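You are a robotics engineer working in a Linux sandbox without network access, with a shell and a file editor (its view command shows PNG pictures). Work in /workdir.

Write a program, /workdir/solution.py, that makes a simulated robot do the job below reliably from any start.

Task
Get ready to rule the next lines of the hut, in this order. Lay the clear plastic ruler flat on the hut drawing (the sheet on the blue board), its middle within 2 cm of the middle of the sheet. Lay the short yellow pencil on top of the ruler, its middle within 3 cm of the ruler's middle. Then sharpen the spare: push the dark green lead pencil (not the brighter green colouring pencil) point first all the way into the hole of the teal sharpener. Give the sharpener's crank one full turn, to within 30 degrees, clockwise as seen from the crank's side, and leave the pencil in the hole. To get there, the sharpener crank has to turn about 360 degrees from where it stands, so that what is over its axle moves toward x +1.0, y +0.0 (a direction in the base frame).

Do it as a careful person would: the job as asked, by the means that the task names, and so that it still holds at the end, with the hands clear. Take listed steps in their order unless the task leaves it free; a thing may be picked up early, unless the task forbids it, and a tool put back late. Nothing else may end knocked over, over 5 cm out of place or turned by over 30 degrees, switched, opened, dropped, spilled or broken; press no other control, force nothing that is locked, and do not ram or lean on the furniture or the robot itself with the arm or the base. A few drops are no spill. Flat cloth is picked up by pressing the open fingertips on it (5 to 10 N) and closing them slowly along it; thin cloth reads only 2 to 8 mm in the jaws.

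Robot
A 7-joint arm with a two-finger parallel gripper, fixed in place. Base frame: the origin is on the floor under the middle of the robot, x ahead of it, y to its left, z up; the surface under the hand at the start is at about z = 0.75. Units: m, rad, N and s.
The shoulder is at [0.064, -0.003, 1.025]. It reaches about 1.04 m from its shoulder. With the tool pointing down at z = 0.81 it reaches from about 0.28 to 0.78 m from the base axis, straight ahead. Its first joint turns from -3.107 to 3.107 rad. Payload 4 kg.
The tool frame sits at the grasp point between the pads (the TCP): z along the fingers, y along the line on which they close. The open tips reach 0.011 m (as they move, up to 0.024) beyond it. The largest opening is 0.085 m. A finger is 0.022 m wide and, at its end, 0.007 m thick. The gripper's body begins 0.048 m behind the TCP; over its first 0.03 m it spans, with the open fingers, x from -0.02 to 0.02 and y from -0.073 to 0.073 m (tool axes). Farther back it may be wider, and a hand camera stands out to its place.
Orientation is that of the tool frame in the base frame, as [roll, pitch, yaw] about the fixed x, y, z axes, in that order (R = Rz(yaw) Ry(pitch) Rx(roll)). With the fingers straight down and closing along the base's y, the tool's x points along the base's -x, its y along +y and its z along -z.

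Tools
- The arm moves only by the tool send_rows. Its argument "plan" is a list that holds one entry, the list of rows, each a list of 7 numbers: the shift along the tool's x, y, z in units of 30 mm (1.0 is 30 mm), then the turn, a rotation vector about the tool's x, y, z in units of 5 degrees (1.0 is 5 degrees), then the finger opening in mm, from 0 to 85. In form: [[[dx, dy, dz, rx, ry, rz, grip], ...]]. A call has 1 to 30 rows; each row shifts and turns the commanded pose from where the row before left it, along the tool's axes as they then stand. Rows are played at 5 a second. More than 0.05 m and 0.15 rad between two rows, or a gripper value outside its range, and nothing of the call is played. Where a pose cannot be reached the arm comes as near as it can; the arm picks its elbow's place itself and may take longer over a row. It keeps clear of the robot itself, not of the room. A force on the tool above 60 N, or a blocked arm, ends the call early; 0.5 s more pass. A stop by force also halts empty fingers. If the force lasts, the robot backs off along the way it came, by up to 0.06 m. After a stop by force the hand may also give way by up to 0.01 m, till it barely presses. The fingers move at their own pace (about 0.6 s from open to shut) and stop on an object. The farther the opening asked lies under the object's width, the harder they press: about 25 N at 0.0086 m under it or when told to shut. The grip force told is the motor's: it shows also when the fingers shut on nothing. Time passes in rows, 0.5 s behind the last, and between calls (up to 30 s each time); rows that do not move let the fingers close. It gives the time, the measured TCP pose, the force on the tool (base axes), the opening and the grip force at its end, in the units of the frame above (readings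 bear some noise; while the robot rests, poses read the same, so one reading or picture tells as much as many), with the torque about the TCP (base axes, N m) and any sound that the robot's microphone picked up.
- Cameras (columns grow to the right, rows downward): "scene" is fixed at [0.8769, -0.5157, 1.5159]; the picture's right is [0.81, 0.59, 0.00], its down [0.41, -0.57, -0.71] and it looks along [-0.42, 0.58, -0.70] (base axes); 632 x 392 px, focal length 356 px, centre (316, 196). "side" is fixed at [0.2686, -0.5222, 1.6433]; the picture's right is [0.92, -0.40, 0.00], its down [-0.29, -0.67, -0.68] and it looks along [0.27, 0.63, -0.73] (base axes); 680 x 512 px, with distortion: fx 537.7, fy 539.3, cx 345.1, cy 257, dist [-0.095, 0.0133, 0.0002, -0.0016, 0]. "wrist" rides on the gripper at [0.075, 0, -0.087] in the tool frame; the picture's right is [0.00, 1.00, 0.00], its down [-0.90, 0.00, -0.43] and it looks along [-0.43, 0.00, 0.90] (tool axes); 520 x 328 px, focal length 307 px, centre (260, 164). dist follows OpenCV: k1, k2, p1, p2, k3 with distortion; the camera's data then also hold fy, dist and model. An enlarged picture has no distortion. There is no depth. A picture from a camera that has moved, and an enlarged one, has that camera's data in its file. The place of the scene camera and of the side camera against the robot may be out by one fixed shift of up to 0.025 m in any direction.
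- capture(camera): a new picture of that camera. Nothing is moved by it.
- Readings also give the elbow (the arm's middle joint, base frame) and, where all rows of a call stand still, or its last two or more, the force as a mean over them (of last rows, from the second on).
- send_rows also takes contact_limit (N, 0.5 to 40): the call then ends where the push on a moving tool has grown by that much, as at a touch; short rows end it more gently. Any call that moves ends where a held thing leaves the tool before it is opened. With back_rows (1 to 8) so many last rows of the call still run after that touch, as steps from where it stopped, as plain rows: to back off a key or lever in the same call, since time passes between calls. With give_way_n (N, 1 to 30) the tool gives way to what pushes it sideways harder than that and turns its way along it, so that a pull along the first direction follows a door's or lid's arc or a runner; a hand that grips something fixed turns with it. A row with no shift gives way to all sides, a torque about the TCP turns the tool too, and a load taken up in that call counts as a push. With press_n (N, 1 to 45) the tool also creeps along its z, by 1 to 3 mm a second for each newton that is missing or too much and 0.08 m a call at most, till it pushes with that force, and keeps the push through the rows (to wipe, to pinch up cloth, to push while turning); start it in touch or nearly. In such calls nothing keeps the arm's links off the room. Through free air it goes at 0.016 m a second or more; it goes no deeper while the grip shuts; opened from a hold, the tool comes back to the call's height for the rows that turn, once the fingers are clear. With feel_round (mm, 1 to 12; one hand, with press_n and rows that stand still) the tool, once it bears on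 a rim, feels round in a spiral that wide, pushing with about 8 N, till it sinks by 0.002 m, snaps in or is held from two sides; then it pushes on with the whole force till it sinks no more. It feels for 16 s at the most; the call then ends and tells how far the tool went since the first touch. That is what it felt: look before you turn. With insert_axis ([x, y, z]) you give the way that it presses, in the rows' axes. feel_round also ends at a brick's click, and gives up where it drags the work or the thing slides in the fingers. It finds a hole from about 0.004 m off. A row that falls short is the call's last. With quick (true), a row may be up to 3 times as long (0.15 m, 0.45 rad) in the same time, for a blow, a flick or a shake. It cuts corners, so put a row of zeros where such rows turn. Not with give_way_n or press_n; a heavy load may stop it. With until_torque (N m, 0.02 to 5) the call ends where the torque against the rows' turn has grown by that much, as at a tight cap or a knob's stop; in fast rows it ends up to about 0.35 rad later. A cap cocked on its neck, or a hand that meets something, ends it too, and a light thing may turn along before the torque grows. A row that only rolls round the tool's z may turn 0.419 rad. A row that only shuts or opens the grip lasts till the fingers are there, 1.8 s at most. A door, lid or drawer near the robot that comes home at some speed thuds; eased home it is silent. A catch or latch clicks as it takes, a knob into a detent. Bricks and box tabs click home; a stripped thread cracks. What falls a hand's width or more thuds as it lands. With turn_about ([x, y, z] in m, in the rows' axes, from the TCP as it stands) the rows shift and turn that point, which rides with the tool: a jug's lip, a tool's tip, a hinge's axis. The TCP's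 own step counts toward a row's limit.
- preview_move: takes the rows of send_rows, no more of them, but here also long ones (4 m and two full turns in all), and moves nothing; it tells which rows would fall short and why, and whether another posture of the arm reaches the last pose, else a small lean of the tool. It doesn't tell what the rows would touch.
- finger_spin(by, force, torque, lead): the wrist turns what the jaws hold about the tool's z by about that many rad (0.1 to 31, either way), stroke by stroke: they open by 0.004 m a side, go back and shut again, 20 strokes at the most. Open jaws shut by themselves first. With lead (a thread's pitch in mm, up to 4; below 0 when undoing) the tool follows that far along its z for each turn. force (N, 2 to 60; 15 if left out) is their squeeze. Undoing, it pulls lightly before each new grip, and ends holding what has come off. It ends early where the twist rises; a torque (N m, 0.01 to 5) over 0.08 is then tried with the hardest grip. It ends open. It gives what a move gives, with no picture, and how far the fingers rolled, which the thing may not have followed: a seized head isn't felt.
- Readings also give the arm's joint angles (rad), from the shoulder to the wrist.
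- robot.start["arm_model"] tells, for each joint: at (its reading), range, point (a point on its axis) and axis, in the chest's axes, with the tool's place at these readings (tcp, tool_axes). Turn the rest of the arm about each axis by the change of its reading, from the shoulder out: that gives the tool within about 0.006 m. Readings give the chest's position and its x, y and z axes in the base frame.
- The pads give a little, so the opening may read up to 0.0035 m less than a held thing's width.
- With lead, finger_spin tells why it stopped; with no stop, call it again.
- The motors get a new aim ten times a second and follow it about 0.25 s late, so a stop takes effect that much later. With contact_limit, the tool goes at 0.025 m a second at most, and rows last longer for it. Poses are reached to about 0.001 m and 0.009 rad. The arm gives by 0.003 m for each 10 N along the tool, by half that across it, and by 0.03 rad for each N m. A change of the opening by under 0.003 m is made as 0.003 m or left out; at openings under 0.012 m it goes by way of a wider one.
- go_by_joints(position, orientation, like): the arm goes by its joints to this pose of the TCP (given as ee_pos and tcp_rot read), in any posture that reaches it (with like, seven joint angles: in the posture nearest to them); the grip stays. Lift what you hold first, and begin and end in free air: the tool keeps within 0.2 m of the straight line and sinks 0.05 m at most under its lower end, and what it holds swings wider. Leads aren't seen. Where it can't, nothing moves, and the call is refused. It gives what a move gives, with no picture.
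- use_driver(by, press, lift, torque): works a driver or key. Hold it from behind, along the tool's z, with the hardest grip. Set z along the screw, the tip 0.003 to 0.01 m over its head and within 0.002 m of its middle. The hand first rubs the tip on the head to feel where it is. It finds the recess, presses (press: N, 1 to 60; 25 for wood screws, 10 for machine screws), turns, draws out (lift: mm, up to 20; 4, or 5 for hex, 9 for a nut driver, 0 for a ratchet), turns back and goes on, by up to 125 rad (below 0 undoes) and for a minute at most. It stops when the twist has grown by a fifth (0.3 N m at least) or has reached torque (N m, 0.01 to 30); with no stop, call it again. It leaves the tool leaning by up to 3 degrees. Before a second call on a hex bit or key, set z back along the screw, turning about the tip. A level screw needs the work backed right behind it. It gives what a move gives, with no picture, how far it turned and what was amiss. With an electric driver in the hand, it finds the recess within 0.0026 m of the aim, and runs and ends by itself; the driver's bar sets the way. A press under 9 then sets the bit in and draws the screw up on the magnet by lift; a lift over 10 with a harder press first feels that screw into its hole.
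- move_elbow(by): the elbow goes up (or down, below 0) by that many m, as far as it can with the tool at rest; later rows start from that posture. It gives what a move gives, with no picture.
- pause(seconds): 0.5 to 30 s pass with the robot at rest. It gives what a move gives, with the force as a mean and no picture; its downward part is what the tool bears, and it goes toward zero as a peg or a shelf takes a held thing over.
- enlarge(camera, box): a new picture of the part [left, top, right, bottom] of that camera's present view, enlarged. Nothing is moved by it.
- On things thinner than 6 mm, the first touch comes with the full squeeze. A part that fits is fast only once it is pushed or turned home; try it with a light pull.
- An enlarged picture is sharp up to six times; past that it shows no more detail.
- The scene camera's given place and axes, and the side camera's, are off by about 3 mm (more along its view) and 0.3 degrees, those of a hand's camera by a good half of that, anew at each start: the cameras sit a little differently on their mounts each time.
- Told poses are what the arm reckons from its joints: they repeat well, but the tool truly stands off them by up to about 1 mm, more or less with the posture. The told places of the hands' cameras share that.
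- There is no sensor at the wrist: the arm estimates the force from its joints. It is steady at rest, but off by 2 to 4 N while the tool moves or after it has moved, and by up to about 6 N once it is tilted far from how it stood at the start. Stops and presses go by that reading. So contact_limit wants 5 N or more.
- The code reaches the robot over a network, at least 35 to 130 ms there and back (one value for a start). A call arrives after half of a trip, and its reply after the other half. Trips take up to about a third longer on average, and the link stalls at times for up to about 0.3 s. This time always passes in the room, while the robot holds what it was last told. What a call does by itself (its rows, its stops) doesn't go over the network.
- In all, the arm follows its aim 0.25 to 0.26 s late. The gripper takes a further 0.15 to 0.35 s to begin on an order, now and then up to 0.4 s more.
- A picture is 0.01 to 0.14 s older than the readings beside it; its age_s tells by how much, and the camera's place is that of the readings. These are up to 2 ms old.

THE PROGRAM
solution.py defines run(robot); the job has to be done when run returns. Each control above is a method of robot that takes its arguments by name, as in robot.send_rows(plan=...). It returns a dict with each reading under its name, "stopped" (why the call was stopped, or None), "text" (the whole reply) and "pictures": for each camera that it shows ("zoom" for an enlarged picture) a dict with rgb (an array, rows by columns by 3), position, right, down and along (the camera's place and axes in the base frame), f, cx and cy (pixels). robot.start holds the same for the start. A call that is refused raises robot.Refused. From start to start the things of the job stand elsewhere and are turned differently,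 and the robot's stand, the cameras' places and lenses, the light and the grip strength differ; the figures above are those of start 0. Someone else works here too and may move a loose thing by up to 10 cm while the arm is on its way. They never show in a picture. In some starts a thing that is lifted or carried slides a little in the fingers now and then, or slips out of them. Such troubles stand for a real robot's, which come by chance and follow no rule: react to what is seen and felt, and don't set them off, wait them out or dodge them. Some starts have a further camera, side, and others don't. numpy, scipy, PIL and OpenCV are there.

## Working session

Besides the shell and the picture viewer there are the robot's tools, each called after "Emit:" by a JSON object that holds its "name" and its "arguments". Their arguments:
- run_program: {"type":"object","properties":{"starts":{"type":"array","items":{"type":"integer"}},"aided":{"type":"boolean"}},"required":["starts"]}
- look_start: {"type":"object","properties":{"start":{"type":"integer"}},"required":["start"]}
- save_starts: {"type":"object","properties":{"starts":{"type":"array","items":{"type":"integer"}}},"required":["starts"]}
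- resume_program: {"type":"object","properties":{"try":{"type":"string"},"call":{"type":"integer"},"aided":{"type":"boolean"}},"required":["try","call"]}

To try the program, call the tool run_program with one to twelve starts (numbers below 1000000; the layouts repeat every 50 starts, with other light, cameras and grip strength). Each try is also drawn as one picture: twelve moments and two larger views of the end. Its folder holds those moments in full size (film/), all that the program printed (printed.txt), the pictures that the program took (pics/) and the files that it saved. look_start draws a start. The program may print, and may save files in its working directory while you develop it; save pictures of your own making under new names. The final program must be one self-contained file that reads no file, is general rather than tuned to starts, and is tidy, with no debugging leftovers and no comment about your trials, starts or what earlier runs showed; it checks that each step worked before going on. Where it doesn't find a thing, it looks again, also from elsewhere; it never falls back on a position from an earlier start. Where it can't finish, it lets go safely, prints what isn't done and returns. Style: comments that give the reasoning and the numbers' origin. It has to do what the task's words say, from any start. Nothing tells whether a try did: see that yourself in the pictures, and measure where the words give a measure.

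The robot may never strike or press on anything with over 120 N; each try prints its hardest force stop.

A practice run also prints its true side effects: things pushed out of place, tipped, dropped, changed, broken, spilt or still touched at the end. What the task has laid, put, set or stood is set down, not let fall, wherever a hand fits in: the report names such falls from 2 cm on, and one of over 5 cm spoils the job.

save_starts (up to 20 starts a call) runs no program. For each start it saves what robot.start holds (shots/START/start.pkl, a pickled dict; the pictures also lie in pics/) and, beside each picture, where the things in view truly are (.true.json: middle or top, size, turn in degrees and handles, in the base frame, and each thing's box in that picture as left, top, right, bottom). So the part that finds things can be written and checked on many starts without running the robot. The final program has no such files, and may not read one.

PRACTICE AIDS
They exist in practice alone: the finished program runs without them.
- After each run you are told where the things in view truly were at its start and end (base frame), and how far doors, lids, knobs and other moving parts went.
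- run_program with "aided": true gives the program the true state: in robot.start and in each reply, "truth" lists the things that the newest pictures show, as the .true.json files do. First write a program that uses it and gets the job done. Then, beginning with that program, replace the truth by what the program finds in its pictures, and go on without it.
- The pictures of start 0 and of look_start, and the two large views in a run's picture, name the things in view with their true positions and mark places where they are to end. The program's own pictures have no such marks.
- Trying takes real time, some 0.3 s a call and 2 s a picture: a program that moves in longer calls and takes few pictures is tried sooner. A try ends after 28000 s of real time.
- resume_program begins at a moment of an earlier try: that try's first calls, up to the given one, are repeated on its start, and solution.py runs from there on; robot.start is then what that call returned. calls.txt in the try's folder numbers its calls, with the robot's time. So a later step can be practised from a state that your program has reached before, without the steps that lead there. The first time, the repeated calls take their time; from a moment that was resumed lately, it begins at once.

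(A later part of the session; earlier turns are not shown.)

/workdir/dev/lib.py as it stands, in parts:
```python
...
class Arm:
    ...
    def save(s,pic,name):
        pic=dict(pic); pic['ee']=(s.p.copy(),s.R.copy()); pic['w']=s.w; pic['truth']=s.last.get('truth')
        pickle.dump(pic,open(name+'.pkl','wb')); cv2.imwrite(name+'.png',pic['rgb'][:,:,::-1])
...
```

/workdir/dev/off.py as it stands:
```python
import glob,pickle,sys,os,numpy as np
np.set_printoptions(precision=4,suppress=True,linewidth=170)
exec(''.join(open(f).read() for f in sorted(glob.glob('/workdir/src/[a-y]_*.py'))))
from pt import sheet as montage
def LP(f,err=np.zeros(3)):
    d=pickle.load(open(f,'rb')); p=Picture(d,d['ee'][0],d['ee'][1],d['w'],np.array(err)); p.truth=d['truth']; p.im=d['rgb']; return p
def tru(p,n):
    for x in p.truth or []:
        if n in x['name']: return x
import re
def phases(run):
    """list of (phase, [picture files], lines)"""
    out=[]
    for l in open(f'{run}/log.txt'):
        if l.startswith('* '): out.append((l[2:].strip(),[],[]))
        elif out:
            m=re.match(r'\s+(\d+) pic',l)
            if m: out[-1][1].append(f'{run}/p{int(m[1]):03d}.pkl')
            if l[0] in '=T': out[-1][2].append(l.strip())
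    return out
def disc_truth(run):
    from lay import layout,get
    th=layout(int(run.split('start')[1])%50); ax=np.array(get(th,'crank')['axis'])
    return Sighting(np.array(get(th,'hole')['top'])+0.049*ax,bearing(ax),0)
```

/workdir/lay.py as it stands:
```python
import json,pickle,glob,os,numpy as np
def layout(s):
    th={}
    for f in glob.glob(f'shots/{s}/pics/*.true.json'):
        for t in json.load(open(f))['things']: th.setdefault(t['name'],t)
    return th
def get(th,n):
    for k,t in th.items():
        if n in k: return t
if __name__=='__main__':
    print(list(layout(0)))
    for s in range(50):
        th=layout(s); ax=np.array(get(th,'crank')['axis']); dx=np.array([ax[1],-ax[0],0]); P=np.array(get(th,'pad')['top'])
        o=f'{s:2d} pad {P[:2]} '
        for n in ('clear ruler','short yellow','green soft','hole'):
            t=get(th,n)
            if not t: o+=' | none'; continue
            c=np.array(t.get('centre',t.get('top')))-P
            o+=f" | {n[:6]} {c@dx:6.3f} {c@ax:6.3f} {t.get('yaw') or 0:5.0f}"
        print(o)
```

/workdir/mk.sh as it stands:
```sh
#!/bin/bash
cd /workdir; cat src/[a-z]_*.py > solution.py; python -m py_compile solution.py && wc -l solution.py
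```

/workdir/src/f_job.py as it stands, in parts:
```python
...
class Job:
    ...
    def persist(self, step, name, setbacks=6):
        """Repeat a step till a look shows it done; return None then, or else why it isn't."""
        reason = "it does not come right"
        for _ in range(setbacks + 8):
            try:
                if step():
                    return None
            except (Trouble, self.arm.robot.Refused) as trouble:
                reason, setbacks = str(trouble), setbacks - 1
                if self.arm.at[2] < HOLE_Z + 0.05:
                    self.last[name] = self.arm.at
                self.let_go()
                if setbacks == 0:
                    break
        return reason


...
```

```bash
cd /workdir && python br.py runs/037*
```

```text
037_start202 survey sh measure sh ru slide ru slide ru carry !!57:DROP -0.26188001853450493 60 !!60:injected slip ru slide !!71:the ruler does not lie flat ru sh carry !!85:the fingers did not get hold of  ru@90(0.81 [3.9, -1.0]) slide ru slide ru slide ru carry !!121:DROP -0.17863961471229975 0 !!124:injected slip ru slide !!136:the ruler does not lie flat ru sh carry !!150:DROP -0.08031847977470363 0 !!153:injected slip ru sh carry !!169:DROP -0.04995505872673943 0 !!172:injected slip ru sh carry ru sh !!199:RESULT None
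037_start203 survey sh measure sh ru slide !!36:it is no longer where it was ru slide ru carry !!64:DROP -0.2607084525766608 60 !!67:injected slip ru slide ru slide ru slide ru slide ru slide ru carry !!121:DROP -0.12275389561880466 0 !!124:injected slip ru sh carry !!140:DROP -0.08571846055637575 0 !!143:injected slip ru sh carry !!159:DROP -0.04766395415653871 0 !!162:injected slip ru sh carry ru sh !!188:RESULT None
037_start206 survey sh measure sh ru slide ru carry !!49:DROP -0.2518223749471643 60 !!52:injected slip ru slide ru slide ru slide ru slide ru slide ru carry !!109:DROP -0.12022725574891233 0 !!112:injected slip ru sh carry !!129:DROP -0.08566366952876248 0 !!132:injected slip ru sh carry !!147:DROP -0.04223468504600005 0 !!150:injected slip ru sh carry ru sh !!177:RESULT None
037_start241 survey sh measure sh ru slide ru slide ru carry !!58:DROP -0.25071735718689586 -45 !!61:injected slip ru slide ru slide ru slide ru carry !!100:DROP -0.14434144769137874 0 !!103:injected slip ru@110(0.89 [-4.5, 2.5]) sh carry !!119:DROP -0.06482299456201324 0 !!122:injected slip ru@127(0.82 [2.7, -0.0]) sh !!129:the ruler fell where it cannot b ru sh !!133:the ruler fell where it cannot b ru sh !!137:the ruler fell where it cannot b ru sh !!141:the ruler fell where it cannot b ru sh !!145:the ruler fell where it cannot b ru sh !!149:the ruler fell where it cannot b ru sh !!153:the ruler fell where it cannot b ru sh !!157:the ruler fell where it cannot b ru sh !!161:the ruler fell where it cannot b ru sh !!165:the ruler fell where it cannot b ru sh !!169:the ruler fell where it cannot b !!169:RESULT the ruler fell where it c
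```

```bash
cd /workdir && grep "find ruler" runs/020_start230/log.txt | cut -c14-50 | head -14; grep -m1 "= measure" runs/020_start230/log.txt | grep -o "Sighting(middle=array([^)]*), heading=[^,]*, doubt=0)" ; grep "find yellow\|find green" runs/020_start230/log.txt | cut -c1-70 | head -3;  python dev/plan_test.py >/dev/null; python - <<'E'
from PIL import Image
im=Image.open('/tmp/m.png'); print(im.size)
im.crop((0,760,262,912)).resize((786,456)).save('/tmp/m2.png')
E
```

```text
[0.4231 0.0702 0.751 ] -1.0 doubt 0.5
[0.4463 0.0537 0.751 ] -0.5 doubt 0.5
[0.4476 0.0772 0.751 ] -0.0 doubt 0.5
[0.4054 0.1574 0.751 ] 6.5 doubt 0.56
[0.3908 0.2342 0.751 ] 10.0 doubt 0.5
[0.4045 0.2851 0.751 ] 11.5 doubt 0.5
[0.3983 0.3945 0.751 ] 17.0 doubt 0.5
[0.4003 0.3909 0.751 ] 14.0 doubt 0.5
[0.3901 0.4182 0.751 ] 15.5 doubt 0.5
[0.3908 0.4137 0.751 ] 13.5 doubt 0.5
[0.2882 0.4466 0.751 ] 16.5 doubt 0.5
[0.289  0.4432 0.751 ] 13.0 doubt 0.5
[0.2276 0.4423 0.751 ] 13.5 doubt 0.5
[0.6035 0.3985 0.764 ] 35.0 doubt 0.5
Sighting(middle=array([ 0.1997, -0.0002,  0.75  ]), heading=np.float64(-0.0011481364541729988), doubt=0)
= find yellow pencil [0.3005 0.3213 0.7535] 90.2 doubt 0.35 err [-2.3 
= find yellow pencil [0.6056 0.4049 0.7665] -144.8 doubt 0.59 err [6. 
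= find green pencil [ 0.3482 -0.0231  0.7535] 31.2 doubt 0.26 err [ 1.
(1572, 1368)
```

View /tmp/m2.png

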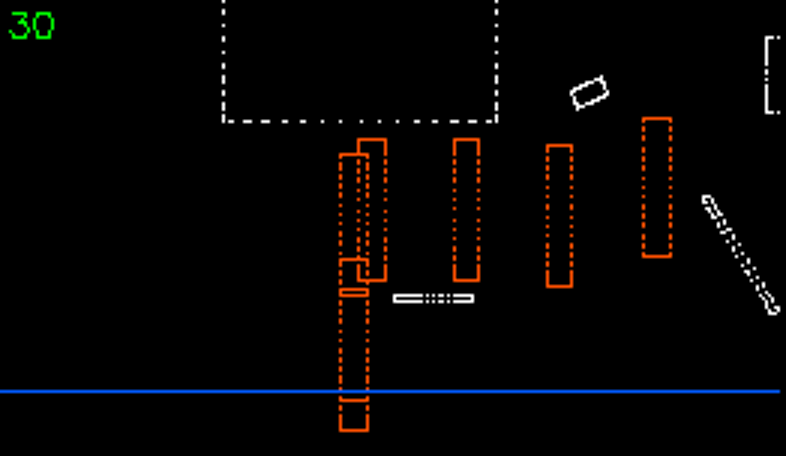

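```bash
cd /workdir && sed -i 's/for _ in range(setbacks + 8):/for _ in range(3 * setbacks + 3):/' src/f_job.py && ./mk.sh
```

```text
1429 solution.py
```

Emit:
{"name": "run_program", "arguments": {"starts": [300,301,302,303,304,305,306,307,308,309]}}

```text
start 300: the program ran to its end; ended at 248 s after 146 calls; force stops 0; side effects: none; picture: runs/038_start300/film.png
truly, at the start (base frame, m): clear ruler middle [0.433, 0.156, 0.751], turned 0.0 degrees; green writing pad top [0.66, 0.498, 0.763], turned -90.0 degrees; short yellow pencil middle [0.376, 0.661, 0.754], turned -90.0 degrees; green soft lead pencil middle [0.342, -0.043, 0.754], turned -87.0 degrees; hole of the pencil sharpener top [0.65, -0.196, 0.824], turned -90.0 degrees; sharpener crank middle [0.65, -0.247, 0.8], turned to 0.0 degrees (shut 0.0, open 360.0); white eraser middle [0.58, 0.245, 0.756], turned -65.0 degrees; protractor middle [0.686, 0.197, 0.751], turned -98.0 degrees; even-sided set square middle [0.683, 0.064, 0.751], turned -86.0 degrees; long set square middle [0.599, -0.066, 0.751], turned -86.0 degrees
truly, at the end (base frame, m): clear ruler middle [0.654, 0.501, 0.764], turned 0.0 degrees; green writing pad top [0.66, 0.498, 0.763], turned -90.0 degrees; short yellow pencil middle [0.65, 0.5, 0.768], turned 178.0 degrees; green soft lead pencil middle [0.65, -0.121, 0.821], turned -89.0 degrees; hole of the pencil sharpener top [0.65, -0.196, 0.824], turned -90.0 degrees; sharpener crank middle [0.649, -0.247, 0.8], turned to 362.1 degrees (shut 0.0, open 360.0); long set square middle [0.599, -0.066, 0.751], turned -86.0 degrees; shavings drawer middle [0.65, -0.186, 0.768], slid to 0.0 (shut 0.0, open 0.05); even-sided set square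 middle [0.683, 0.064, 0.751], turned -86.0 degrees; green wax crayon middle [0.833, -0.086, 0.759], turned 0.0 degrees; red wax crayon middle [0.833, -0.04, 0.759], turned -2.0 degrees; yellow wax crayon middle [0.837, -0.063, 0.759], turned 2.0 degrees; blue wax crayon middle [0.837, -0.109, 0.759], turned -2.0 degrees; brown wax crayon middle [0.833, -0.132, 0.759], turned 2.0 degrees; orange crayon tray middle [0.835, -0.1, 0.757], turned -90.0 degrees; pink wax crayon middle [0.837, -0.155, 0.759], turned 0.0 degrees
truly, parts that move: sharpener crank turns from 0 (shut) to 360 (open) degrees: 0 at the start, 0 to 362.1 on the way, 362.1 at the end; lamp shade turns from -50 (shut) to 50 (open) degrees: -0 at the start, -0 to -0 on the way, -0 at the end; shavings drawer slides from 0 (shut) to 50 (open) mm: 0 at the start, 0 to 0 on the way, 0 at the end
Done.

start 301: the program ran to its end; ended at 296 s after 173 calls; force stops 0; side effects: none; picture: runs/038_start301/film.png
truly, at the start (base frame, m): clear ruler middle [0.265, 0.161, 0.751], turned 0.0 degrees; green writing pad top [0.61, 0.548, 0.763], turned -90.0 degrees; short yellow pencil middle [0.481, 0.532, 0.754], turned -90.0 degrees; green soft lead pencil middle [0.421, -0.016, 0.754], turned 83.0 degrees; hole of the pencil sharpener top [0.6, -0.146, 0.824], turned -90.0 degrees; sharpener crank middle [0.6, -0.197, 0.8], turned to 0.0 degrees (shut 0.0, open 360.0); white eraser middle [0.53, 0.295, 0.756], turned -65.0 degrees
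truly, at the end (base frame, m): clear ruler middle [0.611, 0.536, 0.764], turned -5.0 degrees; green writing pad top [0.61, 0.547, 0.763], turned -90.0 degrees; short yellow pencil middle [0.597, 0.543, 0.768], turned 178.0 degrees; green soft lead pencil middle [0.6, -0.071, 0.821], turned -90.0 degrees; hole of the pencil sharpener top [0.6, -0.146, 0.824], turned -90.0 degrees; sharpener crank middle [0.599, -0.197, 0.8], turned to 361.2 degrees (shut 0.0, open 360.0); long set square middle [0.549, -0.016, 0.751], turned -86.0 degrees; shavings drawer middle [0.6, -0.136, 0.768], slid to 0.0 (shut 0.0, open 0.05); even-sided set square middle [0.633, 0.114, 0.751], turned -86.0 degrees; green wax crayon middle [0.783, -0.036, 0.759], turned 0.0 degrees; red wax crayon middle [0.783, 0.01, 0.759], turned -2.0 degrees; brown wax crayon middle [0.783, -0.082, 0.759], turned 2.0 degrees; yellow wax crayon middle [0.787, -0.013, 0.759], turned 2.0 degrees; blue wax crayon middle [0.787, -0.059, 0.759], turned -2.0 degrees; orange crayon tray middle [0.785, -0.05, 0.757], turned -90.0 degrees; pink wax crayon middle [0.787, -0.105, 0.759], turned 0.0 degrees
truly, parts that move: sharpener crank turns from 0 (shut) to 360 (open) degrees: 0 at the start, -2.6 to 361.2 on the way, 361.2 at the end; lamp shade turns from -50 (shut) to 50 (open) degrees: -0 at the start, -0 to -0 on the way, -0 at the end; shavings drawer slides from 0 (shut) to 50 (open) mm: 0 at the start, 0 to 0 on the way, 0 at the end; ink pad lid turns from 0 (shut) to 170 (open) degrees: 170 at the start, 170 to 170 on the way, 170 at the end
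Done.

start 302: the program ran to its end; ended at 258 s after 158 calls; force stops 0; side effects: none; picture: runs/038_start302/film.png
truly, at the start (base frame, m): clear ruler middle [0.399, 0.182, 0.751], turned 0.0 degrees; green writing pad top [0.66, 0.548, 0.763], turned -90.0 degrees; short yellow pencil middle [0.377, 0.524, 0.754], turned -90.0 degrees; green soft lead pencil middle [0.455, -0.078, 0.754], turned 104.0 degrees; hole of the pencil sharpener top [0.65, -0.146, 0.824], turned -90.0 degrees; sharpener crank middle [0.65, -0.197, 0.8], turned to 0.0 degrees (shut 0.0, open 360.0); white eraser middle [0.58, 0.295, 0.756], turned -65.0 degrees
truly, at the end (base frame, m): clear ruler middle [0.655, 0.549, 0.764], turned -1.0 degrees; green writing pad top [0.66, 0.548, 0.763], turned -90.0 degrees; short yellow pencil middle [0.651, 0.55, 0.768], turned -179.0 degrees; green soft lead pencil middle [0.65, -0.071, 0.821], turned -90.0 degrees; hole of the pencil sharpener top [0.65, -0.146, 0.824], turned -90.0 degrees; sharpener crank middle [0.648, -0.197, 0.8], turned to 365.3 degrees (shut 0.0, open 360.0); long set square middle [0.599, -0.016, 0.751], turned -86.0 degrees; shavings drawer middle [0.65, -0.136, 0.768], slid to 0.0 (shut 0.0, open 0.05); even-sided set square middle [0.683, 0.114, 0.751], turned -86.0 degrees; green wax crayon middle [0.833, -0.036, 0.759], turned 0.0 degrees; red wax crayon middle [0.833, 0.01, 0.759], turned -2.0 degrees; yellow wax crayon middle [0.837, -0.013, 0.759], turned 2.0 degrees; brown wax crayon middle [0.833, -0.082, 0.759], turned 2.0 degrees; blue wax crayon middle [0.837, -0.059, 0.759], turned -2.0 degrees; orange crayon tray middle [0.835, -0.05, 0.757], turned -90.0 degrees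; pink wax crayon middle [0.837, -0.105, 0.759], turned 0.0 degrees
truly, parts that move: sharpener crank turns from 0 (shut) to 360 (open) degrees: 0 at the start, -0.8 to 365.3 on the way, 365.3 at the end; shavings drawer slides from 0 (shut) to 50 (open) mm: 0 at the start, 0 to 0 on the way, 0 at the end; ink pad lid turns from 0 (shut) to 170 (open) degrees: 170 at the start, 170 to 170 on the way, 170 at the end; lamp shade turns from -50 (shut) to 50 (open) degrees: -0 at the start, -0 to -0 on the way, -0 at the end
Done.

start 303: the program ran to its end; ended at 240 s after 144 calls; force stops 0; side effects: none; picture: runs/038_start303/film.png
truly, at the start (base frame, m): clear ruler middle [0.356, 0.345, 0.751], turned 0.0 degrees; green writing pad top [0.61, 0.548, 0.763], turned -90.0 degrees; short yellow pencil middle [0.27, 0.511, 0.754], turned -90.0 degrees; green soft lead pencil middle [0.511, 0.166, 0.754], turned -53.0 degrees; hole of the pencil sharpener top [0.6, -0.146, 0.824], turned -90.0 degrees; sharpener crank middle [0.6, -0.197, 0.8], turned to 0.0 degrees (shut 0.0, open 360.0); long set square middle [0.549, -0.016, 0.751], turned -86.0 degrees; shavings drawer middle [0.6, -0.136, 0.768], slid to 0.0 (shut 0.0, open 0.05); even-sided set square middle [0.633, 0.114, 0.751], turned -86.0 degrees
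truly, at the end (base frame, m): clear ruler middle [0.608, 0.55, 0.764], turned -1.0 degrees; green writing pad top [0.61, 0.548, 0.763], turned -90.0 degrees; short yellow pencil middle [0.613, 0.55, 0.768], turned -1.0 degrees; green soft lead pencil middle [0.6, -0.071, 0.821], turned -90.0 degrees; hole of the pencil sharpener top [0.6, -0.146, 0.824], turned -90.0 degrees; sharpener crank middle [0.6, -0.197, 0.8], turned to 360.2 degrees (shut 0.0, open 360.0); long set square middle [0.549, -0.016, 0.751], turned -86.0 degrees; shavings drawer middle [0.6, -0.136, 0.768], slid to 0.0 (shut 0.0, open 0.05); even-sided set square middle [0.633, 0.114, 0.751], turned -86.0 degrees; green wax crayon middle [0.783, -0.036, 0.759], turned 0.0 degrees; red wax crayon middle [0.783, 0.01, 0.759], turned -2.0 degrees; yellow wax crayon middle [0.787, -0.013, 0.759], turned 2.0 degrees; brown wax crayon middle [0.783, -0.082, 0.759], turned 2.0 degrees; blue wax crayon middle [0.787, -0.059, 0.759], turned -2.0 degrees; orange crayon tray middle [0.785, -0.05, 0.757], turned -90.0 degrees; pink wax crayon middle [0.787, -0.105, 0.759], turned 0.0 degrees
truly, parts that move: sharpener crank turns from 0 (shut) to 360 (open) degrees: 0 at the start, -3 to 360.2 on the way, 360.2 at the end; shavings drawer slides from 0 (shut) to 50 (open) mm: 0 at the start, 0 to 0 on the way, 0 at the end; ink pad lid turns from 0 (shut) to 170 (open) degrees: 170 at the start, 170 to 170 on the way, 170 at the end; lamp shade turns from -50 (shut) to 50 (open) degrees: -0 at the start, -0 to -0 on the way, -0 at the end; watercolour box lid turns from 0 (shut) to 115 (open) degrees: 115 at the start, 115 to 115 on the way, 115 at the end
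Done.

start 304: the program ran to its end; ended at 262 s after 149 calls; force stops 0; side effects: none; picture: runs/038_start304/film.png
truly, at the start (base frame, m): clear ruler middle [0.455, 0.423, 0.751], turned 0.0 degrees; green writing pad top [0.66, 0.548, 0.763], turned -90.0 degrees; short yellow pencil middle [0.256, 0.421, 0.754], turned -90.0 degrees; green soft lead pencil middle [0.307, 0.106, 0.754], turned 2.0 degrees; hole of the pencil sharpener top [0.65, -0.146, 0.824], turned -90.0 degrees; sharpener crank middle [0.65, -0.197, 0.8], turned to 0.0 degrees (shut 0.0, open 360.0); long set square middle [0.599, -0.016, 0.751], turned -86.0 degrees; shavings drawer middle [0.65, -0.136, 0.768], slid to 0.0 (shut 0.0, open 0.05); even-sided set square middle [0.683, 0.114, 0.751], turned -86.0 degrees
truly, at the end (base frame, m): clear ruler middle [0.652, 0.55, 0.764], turned 0.0 degrees; green writing pad top [0.66, 0.548, 0.763], turned -90.0 degrees; short yellow pencil middle [0.65, 0.548, 0.768], turned -179.0 degrees; green soft lead pencil middle [0.65, -0.071, 0.821], turned -89.0 degrees; hole of the pencil sharpener top [0.65, -0.146, 0.824], turned -90.0 degrees; sharpener crank middle [0.648, -0.197, 0.8], turned to 364.1 degrees (shut 0.0, open 360.0); long set square middle [0.599, -0.016, 0.751], turned -86.0 degrees; shavings drawer middle [0.65, -0.136, 0.768], slid to 0.0 (shut 0.0, open 0.05); even-sided set square middle [0.683, 0.114, 0.751], turned -86.0 degrees; green wax crayon middle [0.833, -0.036, 0.759], turned 0.0 degrees; red wax crayon middle [0.833, 0.01, 0.759], turned -2.0 degrees; yellow wax crayon middle [0.837, -0.013, 0.759], turned 2.0 degrees; brown wax crayon middle [0.833, -0.082, 0.759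], turned 2.0 degrees; blue wax crayon middle [0.837, -0.059, 0.759], turned -2.0 degrees; orange crayon tray middle [0.835, -0.05, 0.757], turned -90.0 degrees; pink wax crayon middle [0.837, -0.105, 0.759], turned 0.0 degrees
truly, parts that move: sharpener crank turns from 0 (shut) to 360 (open) degrees: 0 at the start, 0 to 364.1 on the way, 364.1 at the end; shavings drawer slides from 0 (shut) to 50 (open) mm: 0 at the start, 0 to 0 on the way, 0 at the end; lamp shade turns from -50 (shut) to 50 (open) degrees: -0 at the start, -0 to -0 on the way, -0 at the end; ink pad lid turns from 0 (shut) to 170 (open) degrees: 170 at the start, 170 to 170 on the way, 170 at the end
Done.

start 305: the program ran to its end; ended at 238 s after 147 calls; force stops 0; side effects: none; picture: runs/038_start305/film.png
truly, at the start (base frame, m): clear ruler middle [0.29, 0.124, 0.751], turned 0.0 degrees; green writing pad top [0.61, 0.448, 0.763], turned -90.0 degrees; short yellow pencil middle [0.283, 0.581, 0.754], turned -90.0 degrees; green soft lead pencil middle [0.467, 0.01, 0.754], turned 19.0 degrees; hole of the pencil sharpener top [0.6, -0.246, 0.824], turned -90.0 degrees; sharpener crank middle [0.6, -0.297, 0.8], turned to 0.0 degrees (shut 0.0, open 360.0); white eraser middle [0.53, 0.195, 0.756], turned -65.0 degrees; even-sided set square middle [0.633, 0.014, 0.751], turned -86.0 degrees; long set square middle [0.549, -0.116, 0.751], turned -86.0 degrees; protractor middle [0.636, 0.147, 0.751], turned -98.0 degrees; red coloured pencil middle [0.735, 0.069, 0.758], turned 89.0 degrees; right table drawer middle [0.415, 0.02, 0.647], slid to 0.0 (shut 0.0, open 0.32); orange coloured pencil middle [0.754, 0.062, 0.758], turned 90.0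 degrees
truly, at the end (base frame, m): clear ruler middle [0.607, 0.445, 0.764], turned -1.0 degrees; green writing pad top [0.61, 0.448, 0.763], turned -90.0 degrees; short yellow pencil middle [0.603, 0.444, 0.768], turned 180.0 degrees; green soft lead pencil middle [0.599, -0.171, 0.821], turned -89.0 degrees; hole of the pencil sharpener top [0.6, -0.246, 0.824], turned -90.0 degrees; sharpener crank middle [0.598, -0.297, 0.8], turned to 365.0 degrees (shut 0.0, open 360.0); long set square middle [0.549, -0.116, 0.751], turned -86.0 degrees; shavings drawer middle [0.6, -0.236, 0.768], slid to 0.0 (shut 0.0, open 0.05); even-sided set square middle [0.633, 0.014, 0.751], turned -86.0 degrees; green wax crayon middle [0.783, -0.136, 0.759], turned 0.0 degrees; red wax crayon middle [0.783, -0.09, 0.759], turned -2.0 degrees; yellow wax crayon middle [0.787, -0.113, 0.759], turned 2.0 degrees; blue wax crayon middle [0.787, -0.159, 0.759], turned -2.0 degrees; brown wax crayon middle [0.783, -0.182, 0.759], turned 2.0 degrees; orange crayon tray middle [0.785, -0.15, 0.757], turned -90.0 degrees; pink wax crayon middle [0.787, -0.205, 0.759], turned 0.0 degrees
truly, parts that move: sharpener crank turns from 0 (shut) to 360 (open) degrees: 0 at the start, 0 to 365 on the way, 365 at the end; right table drawer slides from 0 (shut) to 320 (open) mm: 0 at the start, 0 to 0 on the way, 0 at the end; shavings drawer slides from 0 (shut) to 50 (open) mm: 0 at the start, 0 to 0 on the way, 0 at the end; lamp shade turns from -50 (shut) to 50 (open) degrees: -0 at the start, -0 to -0 on the way, -0 at the end; ink pad lid turns from 0 (shut) to 170 (open) degrees: 170 at the start, 170 to 170 on the way, 170 at the end; left table drawer slides from 0 (shut) to 320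 (open) mm: 0 at the start, 0 to 0 on the way, 0 at the end
Done.

start 306: the program ran to its end; ended at 249 s after 158 calls; force stops 0; side effects: none; picture: runs/038_start306/film.png
truly, at the start (base frame, m): clear ruler middle [0.342, 0.417, 0.751], turned 0.0 degrees; green writing pad top [0.61, 0.398, 0.763], turned -90.0 degrees; short yellow pencil middle [0.236, 0.53, 0.754], turned -90.0 degrees; green soft lead pencil middle [0.345, -0.243, 0.754], turned -135.0 degrees; hole of the pencil sharpener top [0.6, -0.296, 0.824], turned -90.0 degrees; sharpener crank middle [0.6, -0.347, 0.8], turned to 0.0 degrees (shut 0.0, open 360.0); white eraser middle [0.53, 0.145, 0.756], turned -65.0 degrees; even-sided set square middle [0.633, -0.036, 0.751], turned -86.0 degrees; long set square middle [0.549, -0.166, 0.751], turned -86.0 degrees; protractor middle [0.636, 0.097, 0.751], turned -98.0 degrees; red coloured pencil middle [0.735, 0.019, 0.758], turned 89.0 degrees
truly, at the end (base frame, m): clear ruler middle [0.603, 0.399, 0.764], turned 0.0 degrees; green writing pad top [0.61, 0.398, 0.763], turned -90.0 degrees; short yellow pencil middle [0.599, 0.399, 0.768], turned -179.0 degrees; green soft lead pencil middle [0.6, -0.221, 0.821], turned -90.0 degrees; hole of the pencil sharpener top [0.6, -0.296, 0.824], turned -90.0 degrees; sharpener crank middle [0.597, -0.347, 0.8], turned to 365.9 degrees (shut 0.0, open 360.0); long set square middle [0.549, -0.166, 0.751], turned -86.0 degrees; shavings drawer middle [0.6, -0.286, 0.768], slid to 0.0 (shut 0.0, open 0.05); even-sided set square middle [0.632, -0.036, 0.751], turned -86.0 degrees; green wax crayon middle [0.783, -0.186, 0.759], turned 0.0 degrees;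 red wax crayon middle [0.783, -0.14, 0.759], turned -2.0 degrees; yellow wax crayon middle [0.787, -0.163, 0.759], turned 2.0 degrees; blue wax crayon middle [0.787, -0.209, 0.759], turned -2.0 degrees; brown wax crayon middle [0.783, -0.232, 0.759], turned 2.0 degrees; orange crayon tray middle [0.785, -0.2, 0.757], turned -90.0 degrees; pink wax crayon middle [0.787, -0.255, 0.759], turned 0.0 degrees
truly, parts that move: sharpener crank turns from 0 (shut) to 360 (open) degrees: 0 at the start, 0 to 365.9 on the way, 365.9 at the end; shavings drawer slides from 0 (shut) to 50 (open) mm: 0 at the start, 0 to 0 on the way, 0 at the end; lamp shade turns from -50 (shut) to 50 (open) degrees: -0 at the start, -0 to -0 on the way, -0 at the end
Done.

start 307: the program ran to its end; ended at 299 s after 193 calls; force stops 0; side effects: none; picture: runs/038_start307/film.png
truly, at the start (base frame, m): clear ruler middle [0.437, 0.319, 0.751], turned 0.0 degrees; green writing pad top [0.66, 0.548, 0.763], turned -90.0 degrees; short yellow pencil middle [0.313, 0.578, 0.754], turned -90.0 degrees; green soft lead pencil middle [0.308, 0.103, 0.754], turned -134.0 degrees; hole of the pencil sharpener top [0.65, -0.146, 0.824], turned -90.0 degrees; sharpener crank middle [0.65, -0.197, 0.8], turned to 0.0 degrees (shut 0.0, open 360.0); white eraser middle [0.58, 0.295, 0.756], turned -65.0 degrees
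truly, at the end (base frame, m): clear ruler middle [0.657, 0.55, 0.764], turned 1.0 degrees; green writing pad top [0.66, 0.548, 0.763], turned -90.0 degrees; short yellow pencil middle [0.652, 0.549, 0.768], turned -179.0 degrees; green soft lead pencil middle [0.65, -0.071, 0.821], turned -90.0 degrees; hole of the pencil sharpener top [0.65, -0.146, 0.824], turned -90.0 degrees; sharpener crank middle [0.649, -0.197, 0.8], turned to 363.2 degrees (shut 0.0, open 360.0); long set square middle [0.599, -0.016, 0.751], turned -86.0 degrees; shavings drawer middle [0.65, -0.136, 0.768], slid to 0.0 (shut 0.0, open 0.05); even-sided set square middle [0.683, 0.114, 0.751], turned -86.0 degrees; green wax crayon middle [0.833, -0.036, 0.759], turned 0.0 degrees; red wax crayon middle [0.833, 0.01, 0.759], turned -2.0 degrees; brown wax crayon middle [0.833, -0.082, 0.759], turned 2.0 degrees; yellow wax crayon middle [0.837, -0.013, 0.759], turned 2.0 degrees; blue wax crayon middle [0.837, -0.059, 0.759], turned -2.0 degrees; orange crayon tray middle [0.835, -0.05, 0.757], turned -90.0 degrees; pink wax crayon middle [0.837, -0.105, 0.759], turned 0.0 degrees
truly, parts that move: sharpener crank turns from 0 (shut) to 360 (open) degrees: 0 at the start, -0.4 to 363.2 on the way, 363.2 at the end; shavings drawer slides from 0 (shut) to 50 (open) mm: 0 at the start, 0 to 0 on the way, 0 at the end; ink pad lid turns from 0 (shut) to 170 (open) degrees: 170 at the start, 170 to 170 on the way, 170 at the end; lamp shade turns from -50 (shut) to 50 (open) degrees: -0 at the start, -0 to -0 on the way, -0 at the end
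Done.

start 308: the program ran to its end; ended at 256 s after 153 calls; force stops 0; side effects: none; picture: runs/038_start308/film.png
truly, at the start (base frame, m): clear ruler middle [0.368, 0.206, 0.751], turned 0.0 degrees; green writing pad top [0.66, 0.548, 0.763], turned -90.0 degrees; short yellow pencil middle [0.494, 0.318, 0.754], turned -90.0 degrees; green soft lead pencil middle [0.428, 0.054, 0.754], turned -142.0 degrees; hole of the pencil sharpener top [0.65, -0.146, 0.824], turned -90.0 degrees; sharpener crank middle [0.65, -0.197, 0.8], turned to 0.0 degrees (shut 0.0, open 360.0); ink pad middle [0.684, -0.51, 0.855], turned -90.0 degrees; ink pad lid middle [0.759, -0.51, 0.867], turned to 170.0 degrees (shut 0.0, open 170.0); long set square middle [0.599, -0.016, 0.751], turned -86.0 degrees; praise stamp middle [0.67, -0.62, 0.884], turned -85.0 degrees
truly, at the end (base frame, m): clear ruler middle [0.657, 0.553, 0.764], turned 2.0 degrees; green writing pad top [0.66, 0.548, 0.763], turned -90.0 degrees; short yellow pencil middle [0.654, 0.554, 0.768], turned -178.0 degrees; green soft lead pencil middle [0.649, -0.071, 0.821], turned -89.0 degrees; hole of the pencil sharpener top [0.65, -0.146, 0.824], turned -90.0 degrees; sharpener crank middle [0.648, -0.197, 0.8], turned to 364.9 degrees (shut 0.0, open 360.0); long set square middle [0.599, -0.016, 0.751], turned -86.0 degrees; shavings drawer middle [0.65, -0.136, 0.768], slid to 0.0 (shut 0.0, open 0.05); even-sided set square middle [0.683, 0.114, 0.751], turned -86.0 degrees; green wax crayon middle [0.833, -0.036, 0.759], turned 0.0 degrees; red wax crayon middle [0.833, 0.01, 0.759], turned -2.0 degrees; yellow wax crayon middle [0.837, -0.013, 0.759],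 turned 2.0 degrees; brown wax crayon middle [0.833, -0.082, 0.759], turned 2.0 degrees; blue wax crayon middle [0.837, -0.059, 0.759], turned -2.0 degrees; orange crayon tray middle [0.835, -0.05, 0.757], turned -90.0 degrees; pink wax crayon middle [0.837, -0.105, 0.759], turned 0.0 degrees
truly, parts that move: sharpener crank turns from 0 (shut) to 360 (open) degrees: 0 at the start, 0 to 365.1 on the way, 364.9 at the end; ink pad lid turns from 0 (shut) to 170 (open) degrees: 170 at the start, 170 to 170 on the way, 170 at the end; shavings drawer slides from 0 (shut) to 50 (open) mm: 0 at the start, 0 to 0 on the way, 0 at the end; right table drawer slides from 0 (shut) to 320 (open) mm: 0 at the start, 0 to 0 on the way, 0 at the end; lamp shade turns from -50 (shut) to 50 (open) degrees: -0 at the start, -0 to -0 on the way, -0 at the end
Done.

start 309: the program ran to its end; ended at 244 s after 158 calls; force stops 0; side effects: none; picture: runs/038_start309/film.png
truly, at the start (base frame, m): clear ruler middle [0.52, 0.061, 0.751], turned -45.0 degrees; green writing pad top [0.924, -0.008, 0.763], turned -135.0 degrees; short yellow pencil middle [0.718, 0.214, 0.754], turned -135.0 degrees; green soft lead pencil middle [0.442, -0.209, 0.754], turned -126.0 degrees; hole of the pencil sharpener top [0.427, -0.492, 0.824], turned -135.0 degrees; sharpener crank middle [0.391, -0.528, 0.8], turned to 0.0 degrees (shut 0.0, open 360.0); long set square middle [0.483, -0.364, 0.751], turned -131.0 degrees
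truly, at the end (base frame, m): clear ruler middle [0.925, -0.002, 0.764], turned 0.0 degrees; green writing pad top [0.924, -0.008, 0.763], turned -135.0 degrees; short yellow pencil middle [0.92, -0.001, 0.768], turned 179.0 degrees; green soft lead pencil middle [0.48, -0.438, 0.821], turned -134.0 degrees; hole of the pencil sharpener top [0.427, -0.492, 0.824], turned -135.0 degrees; sharpener crank middle [0.389, -0.526, 0.8], turned to 367.6 degrees (shut 0.0, open 360.0); long set square middle [0.483, -0.364, 0.751], turned -131.0 degrees; shavings drawer middle [0.434, -0.485, 0.768], slid to 0.0 (shut 0.0, open 0.05); even-sided set square middle [0.635, -0.331, 0.751], turned -131.0 degrees; green wax crayon middle [0.634, -0.544, 0.759], turned -45.0 degrees; brown wax crayon middle [0.602, -0.576, 0.759], turned -43.0 degrees; blue wax crayon middle [0.621, -0.563, 0.759], turned -47.0 degrees; red wax crayon middle [0.667, -0.511, 0.759], turned -47.0 degrees; yellow wax crayon middle [0.653, -0.53, 0.759], turned -43.0 degrees; orange crayon tray middle [0.626, -0.555, 0.757], turned -135.0 degrees; pink wax crayon middle [0.588, -0.595, 0.759], turned -45.0 degrees
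truly, parts that move: sharpener crank turns from 0 (shut) to 360 (open) degrees: 0 at the start, 0 to 367.6 on the way, 367.6 at the end; shavings drawer slides from 0 (shut) to 50 (open) mm: 0 at the start, 0 to 0 on the way, 0 at the end; lamp shade turns from -50 (shut) to 50 (open) degrees: -0 at the start, -0 to -0 on the way, -0 at the end; ink pad lid turns from 0 (shut) to 170 (open) degrees: 170 at the start, 170 to 170 on the way, 170 at the end
Done.
```

```bash
cd /workdir && python br.py runs/038* | cut -c1-500; cat runs/038*/printed.txt
```

```text
038_start300 survey sh measure sh ru slide ru slide ru carry ru sh ye take ye out=None@95 gr take out=-50 turn turn ru sh ye out=-50
038_start301 survey sh measure sh ru slide ru carry ru sh ye take STOP77:row 4: the held thing left the too !!77:it slipped out of the fingers ye take STOP94:row 22: the held thing left the to !!94:it slipped out of the fingers ye take ye out=None@124 gr take out=-49 turn turn ru sh ye out=-50
038_start302 survey sh measure sh ru slide ru slide ru carry ru sh ye take ye out=None@92 gr take !!99:it is no longer where it was out=None@104 gr take out=-49 turn turn ru sh ye out=-49
038_start303 survey sh measure sh ru slide !!37:it is no longer where it was ru slide ru carry ru sh ye take ye out=None@94 gr take out=-49 turn turn ru sh ye out=-49
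038_start304 survey sh measure sh ru slide ru slide ru slide ru carry ru sh ye take ye out=None@101 gr take out=-49 turn turn ru sh ye out=-50
038_start305 survey sh measure sh ru slide !!36:it is no longer where it was ru slide ru carry ru sh ye take ye out=None@95 gr take out=-49 turn turn ru sh ye out=-50
038_start306 survey sh measure sh ru slide ru carry ru sh ye take ye out=None@84 gr take STOP101:row 13: the held thing left the to !!101:it slipped out of the fingers out=None@106 gr take out=-49 turn turn ru sh ye out=-50
038_start307 survey sh measure sh ru slide !!36:it is no longer where it was ru slide ru slide ru slide ru carry ru sh ye take STOP100:row 12: the held thing left the to !!100:it slipped out of the fingers ye take ye out=None@125 gr take STOP137:row 9: the held thing left the too !!137:it slipped out of the fingers out=None@142 gr take out=-49 turn turn ru sh ye out=-50
038_start308 survey sh measure sh ru slide ru carry STOP50:row 7: the held thing left the too !!50:it slipped out of the fingers ru slide ru carry ru sh ye take ye out=None@105 gr take out=-48 turn turn ru sh ye out=-49
038_start309 survey sh measure sh ru slide !!36:it is no longer where it was ru slide ru carry ru sh ye take STOP84:row 5: the held thing left the too !!84:it slipped out of the fingers ye take ye out=None@109 gr take out=-49 turn turn ru sh ye out=-50
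Done.
Done.
Done.
Done.
Done.
Done.
Done.
Done.
Done.
Done.
```

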